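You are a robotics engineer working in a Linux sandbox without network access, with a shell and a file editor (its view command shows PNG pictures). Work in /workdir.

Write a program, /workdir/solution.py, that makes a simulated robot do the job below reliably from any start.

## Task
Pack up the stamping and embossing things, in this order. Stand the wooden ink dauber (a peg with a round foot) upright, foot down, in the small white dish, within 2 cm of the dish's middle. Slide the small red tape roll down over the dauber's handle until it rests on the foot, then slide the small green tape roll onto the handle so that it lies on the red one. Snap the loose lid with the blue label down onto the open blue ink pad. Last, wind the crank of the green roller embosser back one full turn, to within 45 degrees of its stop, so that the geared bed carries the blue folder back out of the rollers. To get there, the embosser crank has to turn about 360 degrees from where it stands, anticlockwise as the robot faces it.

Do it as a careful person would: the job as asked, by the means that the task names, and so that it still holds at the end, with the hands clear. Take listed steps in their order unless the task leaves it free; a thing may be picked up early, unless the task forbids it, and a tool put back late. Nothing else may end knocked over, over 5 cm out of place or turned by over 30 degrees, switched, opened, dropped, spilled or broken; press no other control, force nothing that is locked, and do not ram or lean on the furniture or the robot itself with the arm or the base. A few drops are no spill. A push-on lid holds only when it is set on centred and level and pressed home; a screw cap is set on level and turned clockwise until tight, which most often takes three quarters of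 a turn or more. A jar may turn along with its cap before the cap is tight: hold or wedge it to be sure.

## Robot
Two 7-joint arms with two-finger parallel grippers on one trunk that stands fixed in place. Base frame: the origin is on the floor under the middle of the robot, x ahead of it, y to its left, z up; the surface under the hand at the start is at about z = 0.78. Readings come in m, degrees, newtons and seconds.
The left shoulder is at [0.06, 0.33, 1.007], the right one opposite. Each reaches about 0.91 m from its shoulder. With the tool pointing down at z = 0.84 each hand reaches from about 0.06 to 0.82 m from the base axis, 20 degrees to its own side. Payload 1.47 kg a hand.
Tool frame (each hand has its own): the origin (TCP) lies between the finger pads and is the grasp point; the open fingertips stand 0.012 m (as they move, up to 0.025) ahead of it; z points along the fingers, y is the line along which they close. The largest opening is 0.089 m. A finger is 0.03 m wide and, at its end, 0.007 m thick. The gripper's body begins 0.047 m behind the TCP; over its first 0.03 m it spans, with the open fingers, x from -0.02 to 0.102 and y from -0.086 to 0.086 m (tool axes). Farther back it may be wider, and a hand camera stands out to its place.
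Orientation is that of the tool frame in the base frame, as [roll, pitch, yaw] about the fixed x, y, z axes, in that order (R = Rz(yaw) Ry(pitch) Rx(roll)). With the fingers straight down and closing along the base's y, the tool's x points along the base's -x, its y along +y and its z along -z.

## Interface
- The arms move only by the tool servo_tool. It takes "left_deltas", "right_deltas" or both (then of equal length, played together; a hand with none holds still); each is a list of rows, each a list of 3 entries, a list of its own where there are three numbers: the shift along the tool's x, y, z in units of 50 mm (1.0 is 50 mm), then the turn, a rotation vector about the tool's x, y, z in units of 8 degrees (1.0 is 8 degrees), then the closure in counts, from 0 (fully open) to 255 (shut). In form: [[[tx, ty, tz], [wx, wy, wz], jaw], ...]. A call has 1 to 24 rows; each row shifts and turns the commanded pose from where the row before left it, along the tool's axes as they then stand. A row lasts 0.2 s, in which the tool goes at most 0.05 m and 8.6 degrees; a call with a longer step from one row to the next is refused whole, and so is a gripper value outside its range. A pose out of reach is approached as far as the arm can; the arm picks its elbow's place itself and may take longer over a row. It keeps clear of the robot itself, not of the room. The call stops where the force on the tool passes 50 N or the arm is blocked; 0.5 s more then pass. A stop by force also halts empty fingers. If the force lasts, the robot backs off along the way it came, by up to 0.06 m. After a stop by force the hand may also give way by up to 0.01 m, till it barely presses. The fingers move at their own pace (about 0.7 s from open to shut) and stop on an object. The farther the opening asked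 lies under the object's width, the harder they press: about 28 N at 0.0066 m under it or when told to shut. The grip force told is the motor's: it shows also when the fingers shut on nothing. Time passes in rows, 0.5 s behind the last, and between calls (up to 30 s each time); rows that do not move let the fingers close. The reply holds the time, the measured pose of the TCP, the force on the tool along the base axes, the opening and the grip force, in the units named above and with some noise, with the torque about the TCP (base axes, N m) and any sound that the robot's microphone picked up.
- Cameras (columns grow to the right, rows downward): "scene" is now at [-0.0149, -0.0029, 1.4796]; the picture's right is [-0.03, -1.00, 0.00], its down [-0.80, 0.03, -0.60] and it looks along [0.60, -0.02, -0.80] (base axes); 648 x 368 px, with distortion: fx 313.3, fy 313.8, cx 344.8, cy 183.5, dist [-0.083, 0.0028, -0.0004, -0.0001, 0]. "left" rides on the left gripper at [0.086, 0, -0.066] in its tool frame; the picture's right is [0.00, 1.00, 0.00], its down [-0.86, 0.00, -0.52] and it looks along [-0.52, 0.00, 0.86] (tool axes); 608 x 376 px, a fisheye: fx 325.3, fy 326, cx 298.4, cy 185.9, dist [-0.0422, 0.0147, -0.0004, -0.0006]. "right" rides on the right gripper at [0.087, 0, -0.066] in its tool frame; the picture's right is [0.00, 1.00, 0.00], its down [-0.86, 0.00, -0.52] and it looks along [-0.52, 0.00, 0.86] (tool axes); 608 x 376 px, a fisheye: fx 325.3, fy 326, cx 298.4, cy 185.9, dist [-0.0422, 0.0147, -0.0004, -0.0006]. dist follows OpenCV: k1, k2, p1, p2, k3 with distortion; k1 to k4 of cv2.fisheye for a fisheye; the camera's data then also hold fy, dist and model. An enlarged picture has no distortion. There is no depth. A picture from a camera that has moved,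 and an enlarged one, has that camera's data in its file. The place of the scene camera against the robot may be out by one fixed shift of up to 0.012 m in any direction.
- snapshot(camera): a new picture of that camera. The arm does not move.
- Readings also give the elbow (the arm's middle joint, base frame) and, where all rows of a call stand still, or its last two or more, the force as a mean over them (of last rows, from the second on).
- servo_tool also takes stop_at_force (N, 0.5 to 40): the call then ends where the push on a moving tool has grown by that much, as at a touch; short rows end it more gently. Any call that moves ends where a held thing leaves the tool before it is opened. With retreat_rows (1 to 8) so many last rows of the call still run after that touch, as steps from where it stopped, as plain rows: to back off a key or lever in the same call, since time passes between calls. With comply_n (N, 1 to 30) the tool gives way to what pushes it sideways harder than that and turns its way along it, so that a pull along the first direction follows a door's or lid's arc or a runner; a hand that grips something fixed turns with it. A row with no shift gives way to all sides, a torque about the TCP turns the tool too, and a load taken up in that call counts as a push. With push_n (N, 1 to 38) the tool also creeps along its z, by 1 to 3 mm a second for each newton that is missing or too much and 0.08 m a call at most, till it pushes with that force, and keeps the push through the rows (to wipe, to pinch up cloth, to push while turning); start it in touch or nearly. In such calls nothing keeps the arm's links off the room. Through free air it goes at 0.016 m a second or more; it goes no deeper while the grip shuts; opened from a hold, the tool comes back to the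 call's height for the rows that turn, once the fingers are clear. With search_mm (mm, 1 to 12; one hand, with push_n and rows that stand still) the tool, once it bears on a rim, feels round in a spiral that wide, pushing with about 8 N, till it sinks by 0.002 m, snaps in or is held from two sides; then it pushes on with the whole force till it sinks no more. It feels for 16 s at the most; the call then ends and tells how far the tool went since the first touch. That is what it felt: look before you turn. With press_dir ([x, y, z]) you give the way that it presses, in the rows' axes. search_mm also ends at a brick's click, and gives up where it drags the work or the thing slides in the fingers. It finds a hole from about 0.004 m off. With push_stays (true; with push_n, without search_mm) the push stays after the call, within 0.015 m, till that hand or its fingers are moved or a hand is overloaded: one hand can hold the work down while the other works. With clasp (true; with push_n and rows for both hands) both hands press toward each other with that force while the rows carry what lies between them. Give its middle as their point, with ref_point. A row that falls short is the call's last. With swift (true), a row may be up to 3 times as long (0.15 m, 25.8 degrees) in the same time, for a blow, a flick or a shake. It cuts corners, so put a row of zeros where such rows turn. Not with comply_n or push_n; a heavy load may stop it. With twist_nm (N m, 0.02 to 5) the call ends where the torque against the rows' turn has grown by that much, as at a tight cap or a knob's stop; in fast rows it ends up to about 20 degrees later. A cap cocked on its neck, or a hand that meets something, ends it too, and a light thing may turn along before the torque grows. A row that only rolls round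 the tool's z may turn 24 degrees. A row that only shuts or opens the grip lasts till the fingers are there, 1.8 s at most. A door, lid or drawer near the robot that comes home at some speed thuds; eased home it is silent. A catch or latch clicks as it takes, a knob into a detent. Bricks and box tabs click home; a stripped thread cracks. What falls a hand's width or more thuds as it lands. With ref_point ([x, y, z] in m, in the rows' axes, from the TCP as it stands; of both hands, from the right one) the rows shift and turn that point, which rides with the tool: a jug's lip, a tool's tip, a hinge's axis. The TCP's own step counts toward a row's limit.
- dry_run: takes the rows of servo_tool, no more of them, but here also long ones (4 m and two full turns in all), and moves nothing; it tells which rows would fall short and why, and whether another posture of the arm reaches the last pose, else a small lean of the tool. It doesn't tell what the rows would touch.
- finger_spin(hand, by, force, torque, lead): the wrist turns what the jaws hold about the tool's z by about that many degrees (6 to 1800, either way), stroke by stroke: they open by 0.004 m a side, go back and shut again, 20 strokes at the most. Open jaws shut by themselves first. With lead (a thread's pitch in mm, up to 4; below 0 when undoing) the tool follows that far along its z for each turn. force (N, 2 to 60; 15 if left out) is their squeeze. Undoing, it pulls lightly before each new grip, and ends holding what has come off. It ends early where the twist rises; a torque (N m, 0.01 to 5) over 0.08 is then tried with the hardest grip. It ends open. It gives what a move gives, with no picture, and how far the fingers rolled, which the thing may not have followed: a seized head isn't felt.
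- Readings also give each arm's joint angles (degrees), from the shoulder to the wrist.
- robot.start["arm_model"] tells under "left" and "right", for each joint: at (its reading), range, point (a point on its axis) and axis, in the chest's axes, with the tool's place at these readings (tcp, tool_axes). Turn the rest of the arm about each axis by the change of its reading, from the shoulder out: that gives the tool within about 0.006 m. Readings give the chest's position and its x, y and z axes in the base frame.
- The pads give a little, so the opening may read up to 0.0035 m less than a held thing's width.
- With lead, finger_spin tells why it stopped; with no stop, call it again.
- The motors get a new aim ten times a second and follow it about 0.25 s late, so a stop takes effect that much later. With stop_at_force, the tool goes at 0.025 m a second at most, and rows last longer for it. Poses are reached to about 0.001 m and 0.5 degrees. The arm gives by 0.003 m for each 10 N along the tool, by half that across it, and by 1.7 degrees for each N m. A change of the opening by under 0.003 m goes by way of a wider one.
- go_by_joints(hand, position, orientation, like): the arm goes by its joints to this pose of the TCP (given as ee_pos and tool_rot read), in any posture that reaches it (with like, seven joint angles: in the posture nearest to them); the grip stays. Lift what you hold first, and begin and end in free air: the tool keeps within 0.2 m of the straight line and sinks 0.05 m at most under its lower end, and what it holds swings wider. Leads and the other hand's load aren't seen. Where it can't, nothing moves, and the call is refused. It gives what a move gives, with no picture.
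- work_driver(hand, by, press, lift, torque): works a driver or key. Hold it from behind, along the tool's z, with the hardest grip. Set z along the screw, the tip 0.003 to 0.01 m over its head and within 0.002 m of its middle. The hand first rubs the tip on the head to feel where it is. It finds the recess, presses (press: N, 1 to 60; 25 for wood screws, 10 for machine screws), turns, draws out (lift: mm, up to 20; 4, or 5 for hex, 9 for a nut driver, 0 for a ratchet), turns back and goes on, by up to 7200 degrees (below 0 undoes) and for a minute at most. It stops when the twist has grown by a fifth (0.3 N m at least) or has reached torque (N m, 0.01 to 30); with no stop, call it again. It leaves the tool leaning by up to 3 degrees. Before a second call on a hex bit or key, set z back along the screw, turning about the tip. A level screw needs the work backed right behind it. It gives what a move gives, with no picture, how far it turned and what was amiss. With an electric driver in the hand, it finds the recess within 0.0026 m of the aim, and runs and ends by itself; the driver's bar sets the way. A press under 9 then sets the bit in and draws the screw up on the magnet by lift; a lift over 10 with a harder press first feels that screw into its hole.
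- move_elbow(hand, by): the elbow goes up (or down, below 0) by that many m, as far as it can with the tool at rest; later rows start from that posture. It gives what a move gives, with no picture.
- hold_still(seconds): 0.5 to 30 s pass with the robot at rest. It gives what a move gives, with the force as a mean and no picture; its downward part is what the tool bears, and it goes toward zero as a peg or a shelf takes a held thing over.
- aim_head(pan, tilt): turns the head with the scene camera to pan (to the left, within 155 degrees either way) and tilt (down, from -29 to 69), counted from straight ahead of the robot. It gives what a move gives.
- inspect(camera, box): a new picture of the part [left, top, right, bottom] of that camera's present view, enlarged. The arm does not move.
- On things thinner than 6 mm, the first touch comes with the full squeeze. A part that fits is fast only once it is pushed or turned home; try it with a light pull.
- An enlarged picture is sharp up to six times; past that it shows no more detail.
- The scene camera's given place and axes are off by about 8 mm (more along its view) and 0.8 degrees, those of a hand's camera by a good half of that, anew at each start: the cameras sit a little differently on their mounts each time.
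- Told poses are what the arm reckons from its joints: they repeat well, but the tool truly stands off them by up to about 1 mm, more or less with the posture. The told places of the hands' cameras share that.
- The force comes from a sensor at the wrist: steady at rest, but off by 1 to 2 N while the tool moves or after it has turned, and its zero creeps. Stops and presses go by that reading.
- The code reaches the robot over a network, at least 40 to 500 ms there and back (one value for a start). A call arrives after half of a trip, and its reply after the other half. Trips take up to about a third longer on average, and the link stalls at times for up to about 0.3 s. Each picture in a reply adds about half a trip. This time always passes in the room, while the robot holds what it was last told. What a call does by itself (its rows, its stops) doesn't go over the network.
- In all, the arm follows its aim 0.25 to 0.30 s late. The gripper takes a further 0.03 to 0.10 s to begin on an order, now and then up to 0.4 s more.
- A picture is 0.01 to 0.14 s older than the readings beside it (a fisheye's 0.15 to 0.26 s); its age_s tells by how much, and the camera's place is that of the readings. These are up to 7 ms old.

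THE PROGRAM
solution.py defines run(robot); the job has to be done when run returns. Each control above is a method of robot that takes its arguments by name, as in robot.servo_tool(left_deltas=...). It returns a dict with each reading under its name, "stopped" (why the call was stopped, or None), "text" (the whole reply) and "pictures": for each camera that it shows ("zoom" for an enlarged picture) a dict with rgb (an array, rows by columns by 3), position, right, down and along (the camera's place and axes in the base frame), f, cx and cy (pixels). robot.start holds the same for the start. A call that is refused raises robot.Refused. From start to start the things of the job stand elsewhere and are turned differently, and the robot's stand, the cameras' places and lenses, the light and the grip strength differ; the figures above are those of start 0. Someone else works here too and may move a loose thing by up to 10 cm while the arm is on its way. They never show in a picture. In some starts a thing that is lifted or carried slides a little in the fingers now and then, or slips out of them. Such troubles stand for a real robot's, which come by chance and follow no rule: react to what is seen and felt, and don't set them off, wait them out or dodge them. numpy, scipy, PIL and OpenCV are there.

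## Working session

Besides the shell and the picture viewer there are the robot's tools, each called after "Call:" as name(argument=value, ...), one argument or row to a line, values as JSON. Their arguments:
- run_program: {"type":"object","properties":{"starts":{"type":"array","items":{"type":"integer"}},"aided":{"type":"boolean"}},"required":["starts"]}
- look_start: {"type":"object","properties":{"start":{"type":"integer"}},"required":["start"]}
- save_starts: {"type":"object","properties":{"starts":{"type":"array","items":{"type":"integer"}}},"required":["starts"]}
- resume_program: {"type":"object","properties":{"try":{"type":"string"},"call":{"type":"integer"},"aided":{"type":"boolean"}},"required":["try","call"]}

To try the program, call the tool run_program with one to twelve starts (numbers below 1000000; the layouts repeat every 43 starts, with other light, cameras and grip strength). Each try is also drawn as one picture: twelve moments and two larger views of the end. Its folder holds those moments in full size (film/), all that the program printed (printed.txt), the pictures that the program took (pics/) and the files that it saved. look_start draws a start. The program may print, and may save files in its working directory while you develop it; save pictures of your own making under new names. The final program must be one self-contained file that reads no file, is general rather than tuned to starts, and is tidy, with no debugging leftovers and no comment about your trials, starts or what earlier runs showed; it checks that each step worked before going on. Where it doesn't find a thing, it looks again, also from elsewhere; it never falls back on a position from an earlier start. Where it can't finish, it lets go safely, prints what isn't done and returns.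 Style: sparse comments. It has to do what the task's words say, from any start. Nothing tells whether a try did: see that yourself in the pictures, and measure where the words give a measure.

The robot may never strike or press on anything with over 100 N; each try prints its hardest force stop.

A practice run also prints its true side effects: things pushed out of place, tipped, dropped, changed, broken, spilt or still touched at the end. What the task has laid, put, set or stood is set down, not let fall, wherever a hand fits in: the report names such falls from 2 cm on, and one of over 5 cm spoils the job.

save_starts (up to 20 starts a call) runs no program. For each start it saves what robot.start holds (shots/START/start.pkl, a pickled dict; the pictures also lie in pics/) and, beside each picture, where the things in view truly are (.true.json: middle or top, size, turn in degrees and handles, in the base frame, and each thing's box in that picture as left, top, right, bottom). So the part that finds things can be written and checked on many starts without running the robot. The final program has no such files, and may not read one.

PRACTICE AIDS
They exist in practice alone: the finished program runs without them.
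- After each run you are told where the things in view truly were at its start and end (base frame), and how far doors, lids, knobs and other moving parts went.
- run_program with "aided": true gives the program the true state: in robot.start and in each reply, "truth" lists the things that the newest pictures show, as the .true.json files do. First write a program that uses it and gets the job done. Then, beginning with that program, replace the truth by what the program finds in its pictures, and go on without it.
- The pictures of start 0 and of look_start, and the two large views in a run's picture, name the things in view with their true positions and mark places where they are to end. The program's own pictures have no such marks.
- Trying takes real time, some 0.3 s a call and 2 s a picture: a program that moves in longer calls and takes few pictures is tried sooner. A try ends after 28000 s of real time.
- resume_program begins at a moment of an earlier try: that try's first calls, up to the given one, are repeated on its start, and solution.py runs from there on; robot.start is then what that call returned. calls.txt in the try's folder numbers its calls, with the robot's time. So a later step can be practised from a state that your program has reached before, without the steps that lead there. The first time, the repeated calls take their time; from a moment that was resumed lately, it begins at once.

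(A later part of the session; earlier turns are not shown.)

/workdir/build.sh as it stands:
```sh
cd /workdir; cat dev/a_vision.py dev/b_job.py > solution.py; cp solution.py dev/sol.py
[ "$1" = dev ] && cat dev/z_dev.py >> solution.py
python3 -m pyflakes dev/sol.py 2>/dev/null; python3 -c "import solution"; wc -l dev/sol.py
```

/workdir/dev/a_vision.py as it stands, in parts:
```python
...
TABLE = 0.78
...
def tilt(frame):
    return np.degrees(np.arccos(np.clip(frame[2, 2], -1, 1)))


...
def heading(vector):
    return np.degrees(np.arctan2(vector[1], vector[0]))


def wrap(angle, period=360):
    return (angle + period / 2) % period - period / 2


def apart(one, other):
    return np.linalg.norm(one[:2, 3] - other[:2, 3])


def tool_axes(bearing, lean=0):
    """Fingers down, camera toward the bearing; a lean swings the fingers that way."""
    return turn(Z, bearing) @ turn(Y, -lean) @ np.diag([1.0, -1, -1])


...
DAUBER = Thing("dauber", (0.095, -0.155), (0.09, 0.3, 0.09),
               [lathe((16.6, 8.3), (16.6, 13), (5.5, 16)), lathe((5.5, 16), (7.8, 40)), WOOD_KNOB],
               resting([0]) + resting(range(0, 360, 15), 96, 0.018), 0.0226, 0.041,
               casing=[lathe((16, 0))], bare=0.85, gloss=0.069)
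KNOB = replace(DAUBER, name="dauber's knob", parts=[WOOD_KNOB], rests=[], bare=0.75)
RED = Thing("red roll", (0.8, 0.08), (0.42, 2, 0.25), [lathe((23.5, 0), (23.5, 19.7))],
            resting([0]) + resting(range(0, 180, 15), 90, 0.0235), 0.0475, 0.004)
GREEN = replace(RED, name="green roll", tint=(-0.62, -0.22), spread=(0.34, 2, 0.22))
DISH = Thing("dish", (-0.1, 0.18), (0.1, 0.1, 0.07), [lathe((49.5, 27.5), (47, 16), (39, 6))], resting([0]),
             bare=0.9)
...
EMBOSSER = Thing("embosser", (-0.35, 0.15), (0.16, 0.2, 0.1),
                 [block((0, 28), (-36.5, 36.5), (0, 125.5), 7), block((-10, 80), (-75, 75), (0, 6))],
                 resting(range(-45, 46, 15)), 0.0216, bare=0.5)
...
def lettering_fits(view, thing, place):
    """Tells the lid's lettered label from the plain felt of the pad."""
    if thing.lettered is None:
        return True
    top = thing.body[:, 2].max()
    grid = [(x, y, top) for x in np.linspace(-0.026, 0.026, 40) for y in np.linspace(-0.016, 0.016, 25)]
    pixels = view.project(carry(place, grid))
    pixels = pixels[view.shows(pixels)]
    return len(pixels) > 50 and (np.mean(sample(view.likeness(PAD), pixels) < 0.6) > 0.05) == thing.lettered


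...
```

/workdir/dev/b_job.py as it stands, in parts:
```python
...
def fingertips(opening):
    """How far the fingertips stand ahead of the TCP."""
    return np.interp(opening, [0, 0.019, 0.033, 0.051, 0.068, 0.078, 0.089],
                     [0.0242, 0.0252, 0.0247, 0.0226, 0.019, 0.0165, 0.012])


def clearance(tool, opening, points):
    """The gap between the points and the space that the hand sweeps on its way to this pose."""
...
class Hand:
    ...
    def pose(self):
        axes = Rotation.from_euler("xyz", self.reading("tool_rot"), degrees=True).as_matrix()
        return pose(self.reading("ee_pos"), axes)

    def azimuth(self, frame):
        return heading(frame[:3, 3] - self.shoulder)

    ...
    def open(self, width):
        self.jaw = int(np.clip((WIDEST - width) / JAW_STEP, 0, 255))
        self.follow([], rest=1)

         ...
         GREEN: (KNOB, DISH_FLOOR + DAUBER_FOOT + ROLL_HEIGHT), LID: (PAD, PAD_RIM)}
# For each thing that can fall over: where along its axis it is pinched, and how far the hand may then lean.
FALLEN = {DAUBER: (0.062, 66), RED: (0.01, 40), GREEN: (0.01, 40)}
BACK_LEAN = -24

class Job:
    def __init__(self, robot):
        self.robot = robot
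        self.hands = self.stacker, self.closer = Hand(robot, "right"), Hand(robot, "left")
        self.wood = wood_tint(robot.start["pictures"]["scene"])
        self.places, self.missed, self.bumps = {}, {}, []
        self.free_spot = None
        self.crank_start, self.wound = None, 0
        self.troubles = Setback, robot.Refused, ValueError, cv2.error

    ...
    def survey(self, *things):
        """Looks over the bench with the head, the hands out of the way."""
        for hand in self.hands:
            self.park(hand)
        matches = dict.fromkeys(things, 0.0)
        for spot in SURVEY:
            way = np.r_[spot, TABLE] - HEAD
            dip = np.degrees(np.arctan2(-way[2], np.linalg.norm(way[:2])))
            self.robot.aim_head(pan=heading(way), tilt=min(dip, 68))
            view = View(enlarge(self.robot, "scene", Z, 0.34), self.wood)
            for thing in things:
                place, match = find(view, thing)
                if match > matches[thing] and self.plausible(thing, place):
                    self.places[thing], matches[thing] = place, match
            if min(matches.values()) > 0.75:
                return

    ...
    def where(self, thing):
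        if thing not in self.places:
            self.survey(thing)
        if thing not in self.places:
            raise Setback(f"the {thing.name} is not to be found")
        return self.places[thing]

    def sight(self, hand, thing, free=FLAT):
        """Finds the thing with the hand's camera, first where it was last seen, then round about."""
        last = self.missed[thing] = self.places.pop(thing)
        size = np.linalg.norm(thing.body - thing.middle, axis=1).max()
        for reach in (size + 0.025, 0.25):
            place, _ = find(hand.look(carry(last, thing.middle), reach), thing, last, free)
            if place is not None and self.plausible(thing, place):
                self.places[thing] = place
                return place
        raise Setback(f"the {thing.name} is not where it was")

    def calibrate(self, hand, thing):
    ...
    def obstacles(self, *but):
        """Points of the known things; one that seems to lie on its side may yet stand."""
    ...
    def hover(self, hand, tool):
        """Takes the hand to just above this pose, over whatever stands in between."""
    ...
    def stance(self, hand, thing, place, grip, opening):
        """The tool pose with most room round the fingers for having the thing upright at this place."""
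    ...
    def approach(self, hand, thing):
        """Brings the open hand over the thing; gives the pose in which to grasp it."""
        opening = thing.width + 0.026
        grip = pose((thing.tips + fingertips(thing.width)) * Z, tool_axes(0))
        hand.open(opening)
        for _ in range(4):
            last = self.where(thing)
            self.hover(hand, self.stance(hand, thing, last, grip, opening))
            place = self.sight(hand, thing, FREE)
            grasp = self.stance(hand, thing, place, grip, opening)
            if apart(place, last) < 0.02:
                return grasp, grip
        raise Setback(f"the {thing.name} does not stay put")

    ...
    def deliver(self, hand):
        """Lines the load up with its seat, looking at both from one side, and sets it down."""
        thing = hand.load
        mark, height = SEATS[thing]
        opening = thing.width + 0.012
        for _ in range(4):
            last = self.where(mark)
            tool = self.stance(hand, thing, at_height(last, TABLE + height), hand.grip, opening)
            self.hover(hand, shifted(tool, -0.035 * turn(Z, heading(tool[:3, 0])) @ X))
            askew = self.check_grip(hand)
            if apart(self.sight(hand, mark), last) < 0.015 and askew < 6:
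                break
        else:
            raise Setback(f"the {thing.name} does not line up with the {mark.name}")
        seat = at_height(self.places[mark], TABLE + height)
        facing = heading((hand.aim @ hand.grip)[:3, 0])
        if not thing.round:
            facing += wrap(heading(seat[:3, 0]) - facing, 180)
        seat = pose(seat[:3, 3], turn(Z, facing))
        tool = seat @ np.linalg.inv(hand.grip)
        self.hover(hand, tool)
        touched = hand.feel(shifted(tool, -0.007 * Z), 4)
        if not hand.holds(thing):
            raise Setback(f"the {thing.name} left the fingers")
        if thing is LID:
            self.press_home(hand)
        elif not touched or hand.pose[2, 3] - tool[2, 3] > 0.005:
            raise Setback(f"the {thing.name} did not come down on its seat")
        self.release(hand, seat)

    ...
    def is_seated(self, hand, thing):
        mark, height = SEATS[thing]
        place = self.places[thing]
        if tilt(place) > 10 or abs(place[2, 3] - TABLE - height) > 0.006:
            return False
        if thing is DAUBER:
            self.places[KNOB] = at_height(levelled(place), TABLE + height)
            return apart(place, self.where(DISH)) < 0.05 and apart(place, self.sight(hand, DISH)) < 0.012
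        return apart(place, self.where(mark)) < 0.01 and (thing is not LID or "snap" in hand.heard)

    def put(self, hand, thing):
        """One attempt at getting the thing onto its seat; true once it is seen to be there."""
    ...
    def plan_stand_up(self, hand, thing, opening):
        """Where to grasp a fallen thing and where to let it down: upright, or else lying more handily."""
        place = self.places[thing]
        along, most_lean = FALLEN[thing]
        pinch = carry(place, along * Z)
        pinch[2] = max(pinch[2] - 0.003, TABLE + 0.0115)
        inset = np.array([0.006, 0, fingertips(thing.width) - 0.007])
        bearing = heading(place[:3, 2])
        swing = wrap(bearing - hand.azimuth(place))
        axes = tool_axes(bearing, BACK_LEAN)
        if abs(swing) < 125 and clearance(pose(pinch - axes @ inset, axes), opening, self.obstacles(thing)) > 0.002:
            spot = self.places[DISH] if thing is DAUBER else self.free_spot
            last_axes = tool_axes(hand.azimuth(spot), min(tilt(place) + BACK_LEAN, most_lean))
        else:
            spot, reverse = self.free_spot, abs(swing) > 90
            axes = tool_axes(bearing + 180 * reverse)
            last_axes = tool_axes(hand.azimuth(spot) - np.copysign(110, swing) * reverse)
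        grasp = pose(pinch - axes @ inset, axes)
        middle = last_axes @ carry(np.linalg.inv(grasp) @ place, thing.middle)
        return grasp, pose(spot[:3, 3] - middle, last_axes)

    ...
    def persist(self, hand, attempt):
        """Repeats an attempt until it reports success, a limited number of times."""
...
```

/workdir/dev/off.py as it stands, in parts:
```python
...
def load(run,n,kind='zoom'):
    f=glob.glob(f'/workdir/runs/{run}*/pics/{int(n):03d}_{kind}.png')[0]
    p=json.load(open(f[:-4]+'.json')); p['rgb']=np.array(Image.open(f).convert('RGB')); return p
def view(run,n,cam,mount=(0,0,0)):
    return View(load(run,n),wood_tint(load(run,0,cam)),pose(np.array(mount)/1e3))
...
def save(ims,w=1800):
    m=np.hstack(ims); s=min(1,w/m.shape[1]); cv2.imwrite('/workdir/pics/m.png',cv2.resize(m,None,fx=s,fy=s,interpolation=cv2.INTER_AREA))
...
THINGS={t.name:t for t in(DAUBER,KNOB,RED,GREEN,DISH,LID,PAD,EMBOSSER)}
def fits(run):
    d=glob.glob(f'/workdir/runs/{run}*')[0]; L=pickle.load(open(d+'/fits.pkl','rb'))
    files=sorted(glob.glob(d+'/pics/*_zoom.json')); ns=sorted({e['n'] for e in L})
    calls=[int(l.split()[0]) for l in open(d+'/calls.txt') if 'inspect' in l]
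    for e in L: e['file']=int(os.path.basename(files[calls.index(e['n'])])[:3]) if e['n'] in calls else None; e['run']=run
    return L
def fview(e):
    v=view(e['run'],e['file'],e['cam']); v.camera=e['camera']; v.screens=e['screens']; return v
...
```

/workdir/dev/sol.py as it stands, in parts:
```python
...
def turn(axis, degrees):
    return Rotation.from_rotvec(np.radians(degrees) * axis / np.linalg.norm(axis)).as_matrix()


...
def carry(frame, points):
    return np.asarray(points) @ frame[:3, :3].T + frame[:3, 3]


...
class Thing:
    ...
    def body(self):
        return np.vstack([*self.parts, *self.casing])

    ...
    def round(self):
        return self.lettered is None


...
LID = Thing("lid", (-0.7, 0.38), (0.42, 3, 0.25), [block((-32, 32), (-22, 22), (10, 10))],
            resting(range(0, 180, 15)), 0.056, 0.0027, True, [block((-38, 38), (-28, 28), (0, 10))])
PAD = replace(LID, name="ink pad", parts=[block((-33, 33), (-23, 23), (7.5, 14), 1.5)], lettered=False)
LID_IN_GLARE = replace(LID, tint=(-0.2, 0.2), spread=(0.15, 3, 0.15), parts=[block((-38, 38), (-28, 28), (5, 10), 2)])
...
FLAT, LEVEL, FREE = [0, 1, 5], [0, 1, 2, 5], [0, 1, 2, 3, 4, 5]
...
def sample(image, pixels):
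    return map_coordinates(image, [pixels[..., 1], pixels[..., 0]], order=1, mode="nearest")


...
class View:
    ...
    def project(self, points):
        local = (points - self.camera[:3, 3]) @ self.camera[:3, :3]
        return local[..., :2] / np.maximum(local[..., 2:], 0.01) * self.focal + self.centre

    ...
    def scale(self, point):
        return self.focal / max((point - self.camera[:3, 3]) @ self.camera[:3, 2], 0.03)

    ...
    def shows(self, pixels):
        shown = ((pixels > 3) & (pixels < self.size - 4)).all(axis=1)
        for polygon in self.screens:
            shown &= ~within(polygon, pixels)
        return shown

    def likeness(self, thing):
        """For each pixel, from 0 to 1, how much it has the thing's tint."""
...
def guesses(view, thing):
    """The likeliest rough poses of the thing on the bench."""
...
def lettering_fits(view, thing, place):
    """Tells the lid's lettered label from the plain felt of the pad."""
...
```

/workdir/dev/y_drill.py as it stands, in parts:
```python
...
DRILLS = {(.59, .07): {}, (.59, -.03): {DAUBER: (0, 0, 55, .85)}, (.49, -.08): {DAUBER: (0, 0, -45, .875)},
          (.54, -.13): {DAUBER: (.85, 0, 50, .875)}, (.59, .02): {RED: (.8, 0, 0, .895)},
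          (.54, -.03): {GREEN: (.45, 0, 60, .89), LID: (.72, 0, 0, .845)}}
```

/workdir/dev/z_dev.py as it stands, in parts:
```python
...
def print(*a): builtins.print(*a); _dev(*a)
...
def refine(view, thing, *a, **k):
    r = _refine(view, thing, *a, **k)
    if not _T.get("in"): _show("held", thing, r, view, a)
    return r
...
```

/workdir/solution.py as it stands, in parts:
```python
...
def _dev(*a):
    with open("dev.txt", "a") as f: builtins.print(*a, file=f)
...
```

```bash
cd /workdir/runs; head -24 017_start50/dev.txt | cut -c1-150; echo; grep -n -B3 -A3 "ink pad" 017_start44/dev.txt | tail -42 | cut -c1-150; cd ../dev; cat > t12.py <<'E'
from off import *
fs=sorted(glob.glob('/workdir/runs/017_start50/pics/*_zoom.png'))[:3]; ims=[]
for f in fs[:2]:
    n=int(os.path.basename(f)[:3]); v=view('017_start50',n,'scene'); c=v.project(np.array([.475,.27,.785])).astype(int); w=int(.13*v.scale(np.array([.475,.27,.785])))
    print(n,c,v.size,w)
    rgb=load('017_start50',n)['rgb'][...,::-1]; sl=np.s_[max(c[1]-w//2,0):c[1]+w//2,max(c[0]-w,0):c[0]+w]
    if rgb[sl].size==0: continue
    ims.append(np.vstack([cv2.resize(x[sl],(600,300)) for x in(rgb,*[cv2.cvtColor((v.likeness(t)*255).astype(np.uint8),cv2.COLOR_GRAY2BGR) for t in(LID,LID_IN_GLARE)])]))
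    for t in(LID,LID_IN_GLARE):
        for g in guesses(v,t):
            p,m=refine(v,t,g,FLAT); print('  ',t is LID,p[:2,3]*1e3,round(m,2),lettering_fits(v,t,p))
save(ims)
E
timeout 60 python3 t12.py
```

```text
  [2] go_by_joints right [0.26, -0.5201, 0.8996] F [-0.4, 0.8, 0.1] w 0.0889 0.1 J [-42 -35  -1 160  -1  56 -43] E [-0.03 -0.25  1.28] []
  [5] go_by_joints left [0.2599, 0.5208, 0.8997] F [0.1, -2.0, 2.5] w 0.0889 0.1 J [-42 -35  -1 160  -1  55 -43] E [-0.03  0.25  1.28] []
  [8] find dauber 0.94 [554.1 -78.8 780. ] tilt 0.0 h 54.6 err [4.1 1.2 0. ] true tilt 0 yaw -90.0
  [8] find dish 0.93 [588.4  72.3 780. ] tilt 0.0 h -48.6 
  [8] find red roll 0.89 [418.6  29.1 780. ] tilt 0.0 h 3.9 err [-1.4 -0.9 -0.1] true tilt 0 yaw -90.0
  [8] find green roll 0.85 [ 423.5 -130.9  780. ] tilt 0.0 h 36.0 err [ 3.5 -0.9 -0.1] true tilt 0 yaw -90.0
  [8] find ink pad 1.00 [463.2 198.7 780. ] tilt 0.0 h 91.7 err [-6.8 -1.3  0. ] true tilt 0 yaw -90.0
  [10] find dauber 0.84 [564.3 -73.3 780. ] tilt 0.0 h -88.6 err [14.3  6.7  0. ] true tilt 0 yaw -90.0
  [10] find dish 1.09 [601.   79.7 780. ] tilt 0.0 h 7.2 
  [10] find red roll 0.86 [427.5  36.1 780. ] tilt 0.0 h 4.2 err [ 7.5  6.1 -0.1] true tilt 0 yaw -90.0
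  [10] find green roll 0.92 [ 431.7 -125.3  780. ] tilt 0.0 h -5.5 err [11.7  4.7 -0.1] true tilt 0 yaw -90.0
  [10] find ink pad 1.00 [473.5 207.7 780. ] tilt 0.0 h 91.8 err [3.5 7.7 0. ] true tilt 0 yaw -90.0
  [12] find dauber 0.90 [567.5 -82.2 780. ] tilt 0.0 h 1.0 err [17.5 -2.2  0. ] true tilt 0 yaw -90.0
  [12] find dish 1.11 [604.   70.6 780. ] tilt 0.0 h -0.4 
  [12] find ink pad 1.00 [476.6 199.  780. ] tilt 0.0 h 91.3 err [ 6.6 -1.   0. ] true tilt 0 yaw -90.0
  [12] find embosser 1.74 [974.2 289.3 780. ] tilt 0.0 h 1.0 
  [14] find dauber 0.89 [557.9 -84.5 780. ] tilt 0.0 h -26.9 err [ 7.9 -4.5  0. ] true tilt 0 yaw -90.0
  [14] find dish 0.96 [592.3  66.5 780. ] tilt 0.0 h -42.6 
  [14] find green roll 0.80 [ 431.3 -136.5  803.5] tilt 90.0 h 168.1 err [ 1.7 -4.5 13.5] true tilt 0 yaw -90.0
  [14] find ink pad 0.68 [ 855.8 -811.5  780. ] tilt 0.0 h 94.6 err [  385.8 -1011.5     0. ] true tilt 0 yaw -90.0
  [14] find embosser 1.60 [953.8 281.3 780. ] tilt 0.0 h 2.1 
  [16] find dauber 1.06 [527.1 -81.2 798. ] tilt 96.0 h 175.3 err [ 12.8  -4.2 -21.8] true tilt 0 yaw -90.0
  [16] find green roll 0.85 [ 413.  -135.4  780. ] tilt 0.0 h -26.3 err [-7.  -5.4 -0.1] true tilt 0 yaw -90.0
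  [16] find lid 0.56 [ 743.5 -797.2  780. ] tilt 0.0 h 89.7 err [  273.5 -1127.2     0. ] true tilt 0 yaw -90.0

5-  [8] find red roll 0.94 [418.3 -87.4 780. ] tilt 0.0 h 3.1 err [ -1.7 -17.4  -0.1] true tilt 0 yaw -90.0
6-  [8] find green roll 0.94 [ 416.9 -249.1  780. ] tilt 0.0 h -30.4 err [ -3.1 -19.1  -0.1] true tilt 0 yaw -90.0
7-  [8] find lid 0.98 [471.  213.6 780. ] tilt 0.0 h 89.4 err [  1.  -16.4   0. ] true tilt 0 yaw -90.0
8:  [8] find ink pad 1.00 [470.   83.2 780. ] tilt 0.0 h 89.6 err [ -0.  -16.8   0. ] true tilt 0 yaw -90.0
9-  [8] find embosser 1.61 [959.  155.4 780. ] tilt 0.0 h -0.6 
10-  [11] find red roll 0.98 [422.5 -70.1 786. ] tilt 0.8 h -27.1 err [2.4 0.  5.9] true tilt 0 yaw -90.0
11-  [13] find red roll 1.00 [421.3 -67.8 785.9] tilt 0.8 h -13.2 err [1.2 2.3 5.7] true tilt 0 yaw -90.0
--
75-  [129] find lid 0.99 [470.3 230.4 780.2] tilt 0.6 h 89.4 err [0.2 0.4 0.2] true tilt 0 yaw -90.0
76-  [133] find lid 0.99 [469.9 230.3 780.2] tilt 0.6 h 89.4 err [-0.2  0.3  0.2] true tilt 0 yaw -90.0
77-  [136] held lid 0.99 [468.9 119.  821.1] tilt 0.6 h -91.2 err [-0.1  1.   0.1] true tilt 0 yaw -91.0
78:  [137] find ink pad 0.00  
79:  [138] find ink pad 0.00  
80:Setback: the ink pad is not where it was.
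81-  [141] servo_tool left [0.4708, 0.229, 0.8064] F [0.4, 0.0, 0.7] w 0.0559 27.9 J [ -1   8  15 138  -3  35 -74] E [0.15 0.32 1.29] ['the force on t
82:  [148] find ink pad 1.00 [470.   83.2 780. ] tilt 0.0 h 89.6 err [ -0.  -16.8   0. ] true tilt 0 yaw -90.0
83-  [151] find lid 0.99 [471.3 230.3 780.1] tilt 0.7 h -91.2 err [0.2 0.3 0.1] true tilt 0 yaw -91.0
84-  [155] find lid 0.99 [470.4 230.  780.1] tilt 0.7 h -91.2 err [-0.6 -0.   0.1] true tilt 0 yaw -91.0
85-  [158] held lid 0.99 [470.  117.7 820.7] tilt 1.1 h -90.8 err [-0.1  0.8 -0.3] true tilt 1 yaw -90.0
86:  [159] find ink pad 0.00  
87:  [160] find ink pad 0.00  
88:Setback: the ink pad is not where it was.
89-  [163] servo_tool left [0.4727, 0.2296, 0.8055] F [-0.3, 0.1, 0.7] w 0.0559 27.7 J [  2   8  12 137  -4  36 -73] E [0.15 0.32 1.29] ['the force on
90:  [170] find ink pad 1.00 [470.   83.2 780. ] tilt 0.0 h 89.6 err [ -0.  -16.8   0. ] true tilt 0 yaw -90.0
91-  [173] find lid 0.99 [472.6 230.1 779.9] tilt 0.7 h -90.5 err [ 0.5  1.1 -0.1] true tilt 0 yaw -90.0
92-  [177] find lid 0.99 [472.1 230.  779.9] tilt 0.7 h -90.6 err [ 0.   1.  -0.1] true tilt 0 yaw -90.0
93-  [180] held lid 0.99 [469.7 117.6 820.7] tilt 0.9 h -90.7 err [-0.4  0.7 -0.3] true tilt 0 yaw -90.0
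94:  [181] find ink pad 0.96 [470.3 100.7 780. ] tilt 0.0 h 89.5 err [0.3 0.7 0. ] true tilt 0 yaw -90.0
95-  [183] held lid 0.99 [469.7 136.3 821. ] tilt 0.1 h -90.3 err [-0.3  1.3  0. ] true tilt 1 yaw -90.0
96:  [184] find ink pad 0.99 [470.  100.7 780. ] tilt 0.0 h 89.5 err [-0.   0.7  0. ] true tilt 0 yaw -90.0
97-  [186] servo_tool left [0.4701, 0.101, 0.8131] F [-0.1, -0.3, -0.7] w 0.0559 27.8 J [ 14  14  15 127  -6  40 -57] E [0.18 0.29 1.28] ['snap', 'the
98-  [187] servo_tool left [0.4713, 0.1003, 0.8129] F [0.4, -0.1, 0.4] w 0.0559 27.5 J [ 14  14  15 127  -6  39 -57] E [0.18 0.29 1.28] ['the force on
99-  [192] find lid 0.99 [470.4 100.7 788.2] tilt 0.7 h -90.5 err [0.3 0.7 0.2] true tilt 0 yaw -90.0
10 [  8 252] [648 372] 89
   True [462.  199.4] 0.67 False
   True [471.2 210.2] 0.43 True
   True [ 820.4 -350.4] 0.2 True
   True [ 838.2 -336.8] 0.0 True
   True [ 802.4 -395.2] 0.0 True
   False [461.5 200.1] 0.57 False
   False [479.8 205. ] 0.07 True
   False [995.2 241.1] 0.64 True
   False [995.2 241.1] 0.64 True
   False [971.5 240.2] 0.69 True
13 [302 150] [648 372] 78
   True [472.  207.5] 0.7 False
   True [469.8 337.7] 0.97 False
   True [481.7 197.1] 0.44 True
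   True [479.4 347.6] 0.43 True
   False [472.3 206.7] 0.39 False
   False [471.  338.1] 0.47 False
   False [471.  338.1] 0.47 False
   False [800.  410.7] 0.63 True
   False [810.6 401.5] 0.73 True
```

View /workdir/pics/m.png

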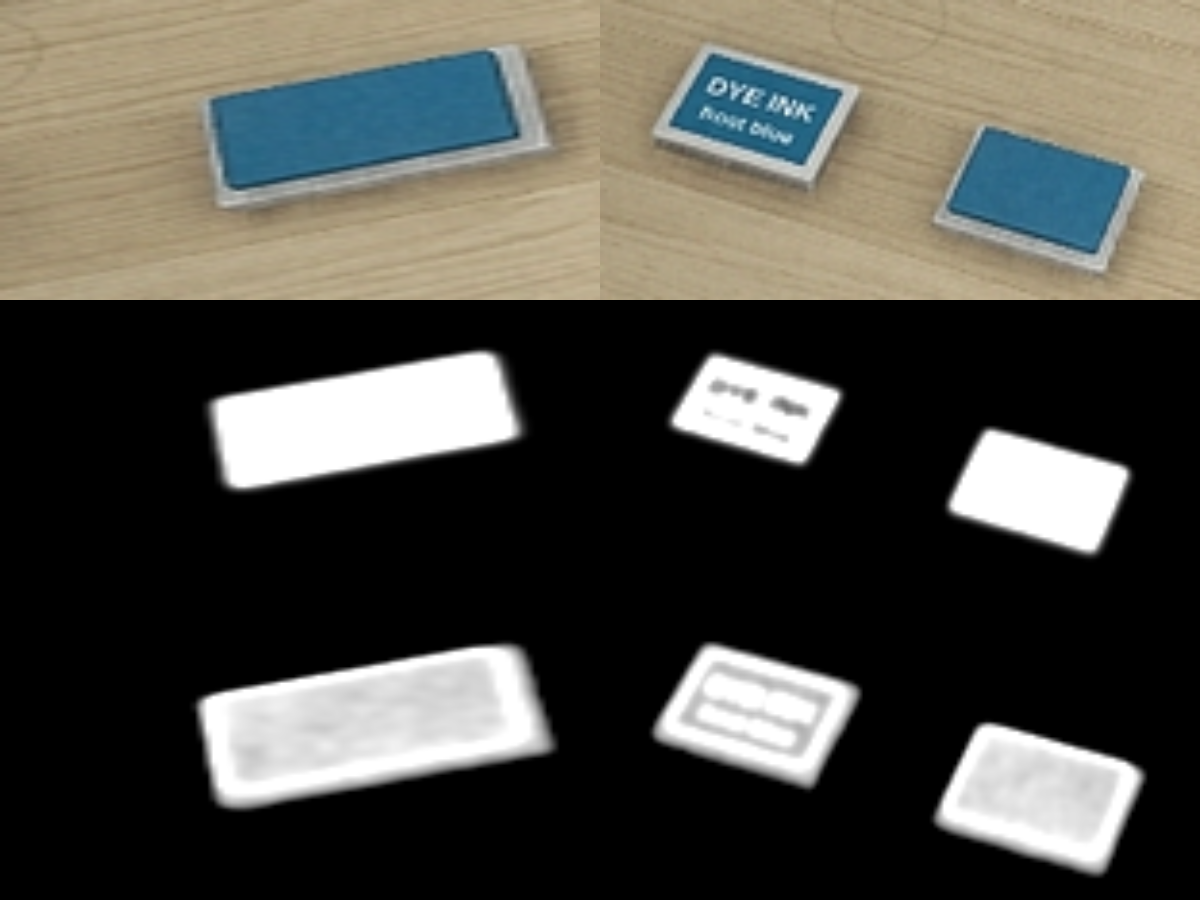

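```bash
cd /workdir/dev; cat > t13.py <<'E'
from off import *
def cue(v,thing,place):
    top = thing.body[:, 2].max()
    grid = [(x, y, top) for x in np.linspace(-0.026, 0.026, 40) for y in np.linspace(-0.016, 0.016, 25)]
    px = v.project(carry(place, grid)); px = px[v.shows(px)]
    if len(px)<50: return -1
    r=sample(v.colours[0],px); lo,hi=np.percentile(r,[25,93]); return (hi+.1)/(lo+.1)
out={'lid':[],'ink pad':[]}
for run in ('017_start44','017_start49','017_start45','017_start46','017_start64','013_start1','013_start32'):
    for e in fits(run):
        if e['thing'] in out and e['tag']=='find' and e['result'][0] is not None and abs(e['result'][0][1,3])<.4 and e['result'][0][0,3]<.55 and e['file']:
            out[e['thing']].append((round(float(cue(fview(e),THINGS[e['thing']],e['result'][0])),2),e['cam'][0]))
v=view('017_start50',13,'scene'); print(cue(v,LID,refine(v,LID,pose((.47,.3377,.78),turn(Z,90)),FLAT)[0]),cue(v,PAD,refine(v,PAD,pose((.4735,.2077,.78),turn(Z,91)),FLAT)[0]))
for k in out: print(k,sorted(out[k]))
E
timeout 100 python3 t13.py; cd ../runs; sed -n '/DRILL/,$p' 017_start46/dev.txt | grep -v "roll\|lid\|pad\|embosser" | head -44 | cut -c1-165; echo; sed -n '/DRILL/,$p' 017_start64/dev.txt | head -24 | cut -c1-165; cd ..; python3 - <<'E'
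from PIL import Image
a=[Image.open(f'runs/017_start{s}/film.png') for s in (46,64)]
m=Image.new('RGB',(1280,400))
for i,x in enumerate(a): m.paste(x.crop((640,600,1280,1000)),(640*i,0))
m.save('pics/m.png')
E
```

```text
2.461852378290379 1.0754662145953184
lid [(1.51, 'l'), (1.65, 'l'), (1.82, 'l'), (2.37, 'l'), (2.42, 's'), (2.53, 's'), (2.67, 's'), (2.71, 's'), (2.77, 's'), (2.84, 's'), (2.89, 'l'), (2.97, 'l'), (3.12, 's'), (3.18, 's'), (3.2, 's'), (3.78, 'l'), (4.02, 'l'), (4.09, 'l'), (4.27, 'l'), (4.29, 'l'), (4.32, 'l'), (4.4, 'l'), (4.45, 'l'), (4.68, 'l'), (4.88, 'l'), (4.93, 'l'), (4.98, 'l'), (4.98, 'l'), (5.0, 'l'), (5.02, 'l'), (5.07, 'l'), (5.1, 'l'), (5.23, 'l'), (5.43, 'l'), (5.46, 'l'), (5.46, 'l'), (5.53, 'l'), (5.54, 'l'), (5.6, 'l'), (5.61, 'l'), (5.62, 'l'), (5.68, 'l'), (5.75, 'l'), (5.76, 'l'), (5.86, 'l'), (6.01, 'l'), (6.05, 'l'), (6.12, 'l'), (6.19, 'l'), (6.28, 'l'), (6.5, 'l')]
ink pad [(1.06, 's'), (1.07, 's'), (1.07, 's'), (1.08, 'l'), (1.08, 's'), (1.08, 's'), (1.08, 's'), (1.08, 's'), (1.08, 's'), (1.08, 's'), (1.08, 's'), (1.08, 's'), (1.09, 's'), (1.09, 's'), (1.1, 's'), (1.1, 's'), (1.11, 'l'), (1.13, 'l'), (1.14, 'l'), (1.17, 'l'), (1.29, 'l'), (1.29, 'l'), (2.99, 's')]
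DRILL (0.49, -0.08) dauber (0, 0, -45, 0.875)
Setback: drill.
  [34] find dauber 0.00  
  [35] find dauber 0.00  
Setback: the dauber is not where it was.
  [42] find dauber 0.92 [ 416.6 -235.1  798. ] tilt 96.0 h 18.4 err [14.7  3.6  0.2] true tilt 96 yaw -72.0
  [44] find dauber 0.79 [ 402.9 -239.3  799.5] tilt 95.8 h 40.7 err [0.7 0.  1.9] true tilt 96 yaw -72.0
  [45] servo_tool right [0.4167, -0.2352, 0.8968] F [-0.1, -0.2, -0.1] w 0.0259 0.0 J [-25 -18  39 144  14  51 -11] E [ 0.03 -0.28  1.3 ] []
  [46] servo_tool right [0.5041, -0.0756, 0.8488] F [-0.1, -0.1, 0.4] w 0.0259 0.1 J [-14  23  47 116 -22  49  16] E [ 0.21 -0.33  1.26] []
  [47] find dish 0.71 [489.  -80.4 779.5] tilt 0.7 h -6.5 err [-1.1 -0.5 -0.7] true tilt 0 yaw -90.0
  [48] servo_tool right [0.5041, -0.0756, 0.8489] F [0.1, -0.3, 0.0] w 0.049 0.0 J [-14  23  47 116 -22  49  16] E [ 0.21 -0.33  1.26] []
  [49] servo_tool right [0.4029, -0.2396, 0.8974] F [-0.1, -0.5, 0.4] w 0.049 0.0 J [-28 -23  41 146  18  52 -14] E [ 0.01 -0.26  1.29] []
  [50] find dauber 0.00  
  [51] find dauber 0.00  
Setback: the dauber is not where it was.
  [58] find dauber 0.84 [ 417.  -235.1  798. ] tilt 96.0 h 18.6 err [15.   3.5  0.2] true tilt 96 yaw -72.0
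  [60] find dauber 0.79 [ 403.2 -238.8  799.7] tilt 95.8 h -15.6 err [1.  0.5 2. ] true tilt 96 yaw -72.0
  [61] servo_tool right [0.4167, -0.2356, 0.8971] F [-0.4, -0.6, 0.4] w 0.0259 0.1 J [-28 -19  42 144  16  51 -13] E [ 0.02 -0.27  1.3 ] []
  [62] servo_tool right [0.4894, -0.0808, 0.8483] F [-0.1, -0.2, 0.2] w 0.0259 0.0 J [-17  21  50 120 -22  49  16] E [ 0.2  -0.33  1.27] []
  [63] find dish 0.87 [488.7 -80.3 779.4] tilt 1.2 h -12.5 err [-1.6 -0.3 -0.8] true tilt 0 yaw -90.0
  [64] servo_tool right [0.4894, -0.0809, 0.8484] F [0.0, -0.2, 0.4] w 0.049 0.1 J [-17  21  50 120 -22  49  16] E [ 0.2  -0.33  1.27] []
  [65] servo_tool right [0.4032, -0.2397, 0.897] F [0.0, 0.0, 0.1] w 0.049 0.1 J [-29 -23  43 146  20  53 -16] E [ 0.01 -0.26  1.29] []
  [66] find dauber 0.81 [ 402.4 -239.4  799.4] tilt 95.8 h -51.4 err [ 0.2 -0.1  1.7] true tilt 96 yaw -72.0
  [67] servo_tool right [0.4031, -0.2397, 0.897] F [-0.2, 0.1, 0.5] w 0.0446 0.0 J [-29 -23  43 146  20  53 -16] E [ 0.01 -0.26  1.29] []
  [68] servo_tool right [0.3378, -0.2601, 0.8923] F [-0.3, -0.4, 0.3] w 0.0446 0.0 J [-21 -38  35 158  25  57 -23] E [-0.07 -0.25  1.26] []
  [69] find dauber 0.87 [ 400.2 -239.2  797.8] tilt 96.2 h -24.9 err [-1.9  0.1 -0.1] true tilt 96 yaw -72.0
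  [70] servo_tool right [0.3357, -0.2597, 0.8923] F [-0.3, -0.1, 0.6] w 0.0446 0.0 J [-20 -39  35 158  25  57 -23] E [-0.07 -0.25  1.26] []
  [71] servo_tool right [0.3357, -0.26, 0.8234] F [-0.3, 0.1, 1.2] w 0.0454 0.0 J [-23 -27  42 164  28  40 -23] E [-0.02 -0.26  1.29] ['the force on the tool changed
Setback: the fingers met something at the dauber.
  [76] find dauber 0.80 [ 402.4 -239.2  799.1] tilt 95.8 h -10.6 err [0.2 0.1 1.4] true tilt 96 yaw -72.0
  [77] servo_tool right [0.4004, -0.2394, 0.8961] F [-0.1, -0.3, -0.5] w 0.0259 0.1 J [-29 -23  43 146  20  53 -16] E [ 0.01 -0.26  1.29] []
  [78] servo_tool right [0.4874, -0.0801, 0.8483] F [0.1, -0.2, -0.6] w 0.0259 0.0 J [-18  21  52 120 -22  49  16] E [ 0.2  -0.34  1.27] []
  [79] find dish 0.86 [488.9 -80.6 779.4] tilt 1.2 h -10.3 err [-1.3 -0.7 -0.8] true tilt 0 yaw -90.0
  [80] servo_tool right [0.4874, -0.0802, 0.8484] F [0.3, -0.3, -0.4] w 0.049 0.0 J [-18  21  52 120 -22  49  16] E [ 0.2  -0.34  1.27] []
  [81] servo_tool right [0.4023, -0.2392, 0.8958] F [0.2, -0.2, -0.2] w 0.049 0.1 J [-31 -24  45 146  21  53 -17] E [ 0.01 -0.26  1.29] []
  [82] find dauber 0.80 [ 402.5 -238.9  799.1] tilt 95.8 h -37.0 err [0.3 0.4 1.5] true tilt 96 yaw -72.0
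  [83] servo_tool right [0.4024, -0.239, 0.8958] F [0.2, -0.1, -0.1] w 0.0446 0.0 J [-31 -24  45 146  21  53 -17] E [ 0.01 -0.26  1.29] []
  [84] servo_tool right [0.3378, -0.2598, 0.8925] F [0.0, 0.3, -0.5] w 0.0446 0.0 J [-24 -39  37 158  27  58 -26] E [-0.07 -0.24  1.26] []
  [85] find dauber 0.86 [ 400.3 -239.5  797.7] tilt 96.2 h -25.1 err [-1.9 -0.2 -0.2] true tilt 96 yaw -72.0
  [86] servo_tool right [0.3355, -0.2599, 0.8921] F [-0.1, -0.1, -0.4] w 0.0446 0.0 J [-23 -40  37 158  27  58 -26] E [-0.07 -0.24  1.26] []
  [87] servo_tool right [0.336, -0.2603, 0.8235] F [0.7, -0.6, 0.9] w 0.0454 0.0 J [-24 -28  43 164  29  41 -25] E [-0.02 -0.26  1.28] ['the force on the tool change
Setback: the fingers met something at the dauber.
  [92] find dauber 0.80 [ 402.3 -239.2  799.2] tilt 95.9 h -46.1 err [0.2 0.1 1.5] true tilt 96 yaw -72.0
  [93] servo_tool right [0.4001, -0.239, 0.8957] F [0.2, -0.2, -0.4] w 0.0259 0.0 J [-31 -24  45 146  21  53 -16] E [ 0.   -0.26  1.29] []

DRILL (0.54, -0.13) dauber (0.85, 0, 50, 0.875)
Setback: drill.
  [48] find dauber 0.79 [ 574.  -127.5  803.6] tilt 98.1 h -69.0 err [-0.6 -1.1 -1.5] true tilt 98 yaw -154.0
  [50] find dauber 0.79 [ 575.5 -126.8  805.7] tilt 98.7 h -63.4 err [ 1.  -0.6  0.2] true tilt 98 yaw -154.0
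  [51] servo_tool right [0.5734, -0.1267, 0.8897] F [0.0, 0.1, -0.1] w 0.026 0.0 J [  3  21  21 104  -9  57   6] E [ 0.21 -0.3   1.26] []
  [52] servo_tool right [0.5644, -0.1341, 0.89] F [-0.2, -0.1, -0.2] w 0.026 0.0 J [  2  19  21 107  -8  56   6] E [ 0.2  -0.31  1.27] []
  [53] find dish 0.96 [ 540.2 -129.   780.3] tilt 2.7 h -4.1 err [-0.4 -1.1 -0. ] true tilt 0 yaw -87.0
  [54] servo_tool right [0.5392, -0.1288, 0.8899] F [0.2, -0.2, -0.2] w 0.026 0.1 J [  2  15  22 112  -7  54   5] E [ 0.18 -0.31  1.28] []
  [55] find dish 1.11 [ 539.9 -129.   779.3] tilt 1.0 h -11.8 err [-0.3 -1.  -1. ] true tilt 0 yaw -87.0
  [56] servo_tool right [0.5393, -0.1287, 0.8899] F [0.1, -0.1, 0.1] w 0.0492 0.1 J [  2  15  22 112  -7  54   5] E [ 0.18 -0.31  1.28] []
  [57] servo_tool right [0.5749, -0.1274, 0.89] F [-0.1, 0.1, 0.0] w 0.0492 0.1 J [  3  22  21 104  -9  57   6] E [ 0.21 -0.3   1.26] []
  [58] find dauber 0.77 [ 575.8 -127.   805.6] tilt 98.7 h -85.4 err [ 1.2 -0.7  0.2] true tilt 98 yaw -154.0
  [59] servo_tool right [0.5748, -0.1273, 0.89] F [-0.1, 0.1, -0.2] w 0.0452 0.0 J [  3  22  21 104  -9  57   6] E [ 0.21 -0.3   1.26] []
  [60] servo_tool right [0.508, -0.1241, 0.8901] F [0.1, 0.1, -0.4] w 0.0452 0.0 J [  5  10  20 118  -4  52  30] E [ 0.16 -0.3   1.29] []
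  [61] find dauber 0.87 [ 573.8 -126.9  804.3] tilt 98.8 h 87.4 err [-0.8 -0.6 -1.2] true tilt 98 yaw -154.0
  [62] servo_tool right [0.5062, -0.1241, 0.8902] F [-0.4, -0.3, -0.1] w 0.0452 0.2 J [  5  10  20 119  -4  52  30] E [ 0.16 -0.3   1.29] []
  [63] servo_tool right [0.5064, -0.1243, 0.8324] F [0.2, 0.1, 1.0] w 0.0452 0.1 J [  6  16  19 122  -7  43  32] E [ 0.18 -0.3   1.28] ['the force on the tool change
Setback: the fingers met something at the dauber.
  [68] find dauber 0.78 [ 575.8 -129.8  805.8] tilt 98.2 h 85.8 err [ 1.3 -0.6  0.7] true tilt 98 yaw -121.0
  [69] servo_tool right [0.5733, -0.1266, 0.8916] F [-0.2, 0.6, -0.1] w 0.026 0.1 J [  4  21  20 104  -9  57   6] E [ 0.21 -0.3   1.26] []
  [70] servo_tool right [0.5391, -0.1288, 0.8917] F [0.3, 0.0, -0.1] w 0.026 0.1 J [  3  15  21 112  -7  54   5] E [ 0.18 -0.3   1.28] []
  [71] find dish 1.11 [ 539.8 -129.   779.6] tilt 1.0 h -11.5 err [-0.5 -1.1 -0.6] true tilt 0 yaw -87.0
  [72] servo_tool right [0.5392, -0.1288, 0.8916] F [0.1, 0.1, 0.0] w 0.0492 0.0 J [  3  15  21 112  -7  54   5] E [ 0.18 -0.31  1.28] []
  [73] servo_tool right [0.5749, -0.1298, 0.8911] F [0.4, 0.0, -0.1] w 0.0492 0.1 J [  4  21  20 104  -8  57   6] E [ 0.21 -0.3   1.26] []
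```

View /workdir/pics/m.png

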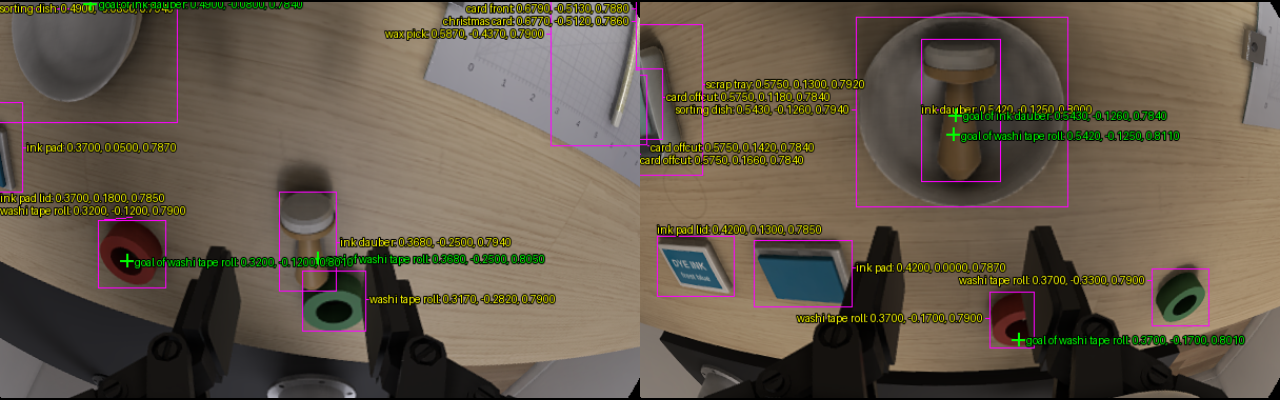

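```bash
cd /workdir; python3 - <<'E'
def rep(a,b):
    global s
    assert s.count(a)==1,(s.count(a),a); s=s.replace(a,b)
p='dev/a_vision.py'; s=open(p).read()
rep('''    return len(pixels) > 50 and (np.mean(sample(view.likeness(PAD), pixels) < 0.6) > 0.05) == thing.lettered
''','''    if len(pixels) < 50:
        return False
    ground, letters = np.percentile(sample(view.colours[0], pixels), [25, 93]) + 0.1
    return (letters > 1.4 * ground) == thing.lettered
''')
open(p,'w').write(s)
p='dev/b_job.py'; s=open(p).read()
rep('''# For each thing that can fall over: where along its axis it is pinched, and how far the hand may then lean.
FALLEN = {DAUBER: (0.062, 66), RED: (0.01, 40), GREEN: (0.01, 40)}
''','''# For each thing that can fall over: where on its axis it is held to be moved, where to be stood up,
# and how far the hand may then lean.
FALLEN = {DAUBER: (0.035, 0.062, 66), RED: (0.01, 0.01, 40), GREEN: (0.01, 0.01, 40)}
''')
rep("        self.free_spot = None\n","        self.seen_close, self.free_spot = set(), None\n")
rep('''                    self.places[thing], matches[thing] = place, match
''','''                    self.places[thing], matches[thing] = place, match
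                    self.seen_close.discard(thing)
''')
rep('''                self.places[thing] = place
                return place
''','''                self.places[thing] = place
                self.seen_close.add(thing)
                return place
''')
rep('''            self.where(mark)
            grasp, grip = self.approach(hand, thing)
''','''            if mark is not KNOB and not (mark in self.places and mark in self.seen_close):
                self.approach(hand, mark)
            grasp, grip = self.approach(hand, thing)
''')
rep('''            self.hover(hand, self.stance(hand, thing, last, grip, opening))
''','''            over = last if tilt(last) < 25 else pose(carry(last, thing.middle))
            self.hover(hand, self.stance(hand, thing, over, grip, opening))
''')
a=s.index("        along, most_lean = FALLEN[thing]"); b=s.index("        middle = last_axes @")
s=s[:a]+'''        to_move, to_stand, most_lean = FALLEN[thing]

        def grasp_at(along, axes, aside=0):
            pinch = carry(place, along * Z)
            pinch[2] = max(pinch[2] - 0.003, TABLE + 0.0115)
            return pose(pinch - axes @ (aside, 0, fingertips(thing.width) - 0.007), axes)

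        bearing = heading(place[:3, 2])
        swing = wrap(bearing - hand.azimuth(place))
        grasp = grasp_at(to_stand, tool_axes(bearing, BACK_LEAN), 0.006)
        on_bench = carry(place, thing.body)[:, 2].min() < TABLE + 0.003
        if abs(swing) < 125 and (on_bench or thing is not DAUBER) and \\
                clearance(grasp, opening, self.obstacles(thing)) > 0.002:
            spot = self.places[DISH] if thing is DAUBER else self.free_spot
            last_axes = tool_axes(hand.azimuth(spot), min(tilt(place) + BACK_LEAN, most_lean))
        else:
            spot, reverse = self.free_spot, abs(swing) > 90
            grasp = grasp_at(to_move, tool_axes(bearing + 180 * reverse))
            last_axes = tool_axes(hand.azimuth(spot) - np.copysign(110, swing) * reverse)
'''+s[b:]
rep('''        on_bench = carry(place, thing.body)[:, 2].min() < TABLE + 0.003
        if abs(swing) < 125 and (on_bench or thing is not DAUBER) and \\
                clearance(grasp, opening, self.obstacles(thing)) > 0.002:
''','''        cramped = apart(place, self.places[DISH]) < 0.055 or clearance(grasp, opening, self.obstacles(thing)) < 0.002
        if abs(swing) < 125 and not cramped:
''')
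rep('''        if thing is DAUBER:
            self.approach(hand, DISH)
            self.approach(hand, DAUBER)
        opening = thing.width + 0.022
''','''        opening = thing.width + 0.016
''')
open(p,'w').write(s)
E
cat >> dev/y_drill.py <<'E'
DRILLS.update({(.59, .02): {DAUBER: (.55, 80, 55, .86)}, (.54, -.03): {DAUBER: (.3, -70, 55, .86)}})
def _work(self):
    self.survey(DAUBER, DISH, RED, GREEN, LID, PAD, EMBOSSER)
    if self.places[DISH][1, 3] > .045: _dev(self.persist(self.closer, lambda: self.put(self.closer, LID)))
    else: _dev(self.persist(self.stacker, lambda: self.put(self.stacker, DAUBER)))
    return []
Job.work = _work
ATTEMPTS = 8
E
sh build.sh dev; cat dev/y_drill.py >> solution.py; python3 -c "import solution"; grep -nE "^\s*while " solution.py
```

```text
980 dev/sol.py
```

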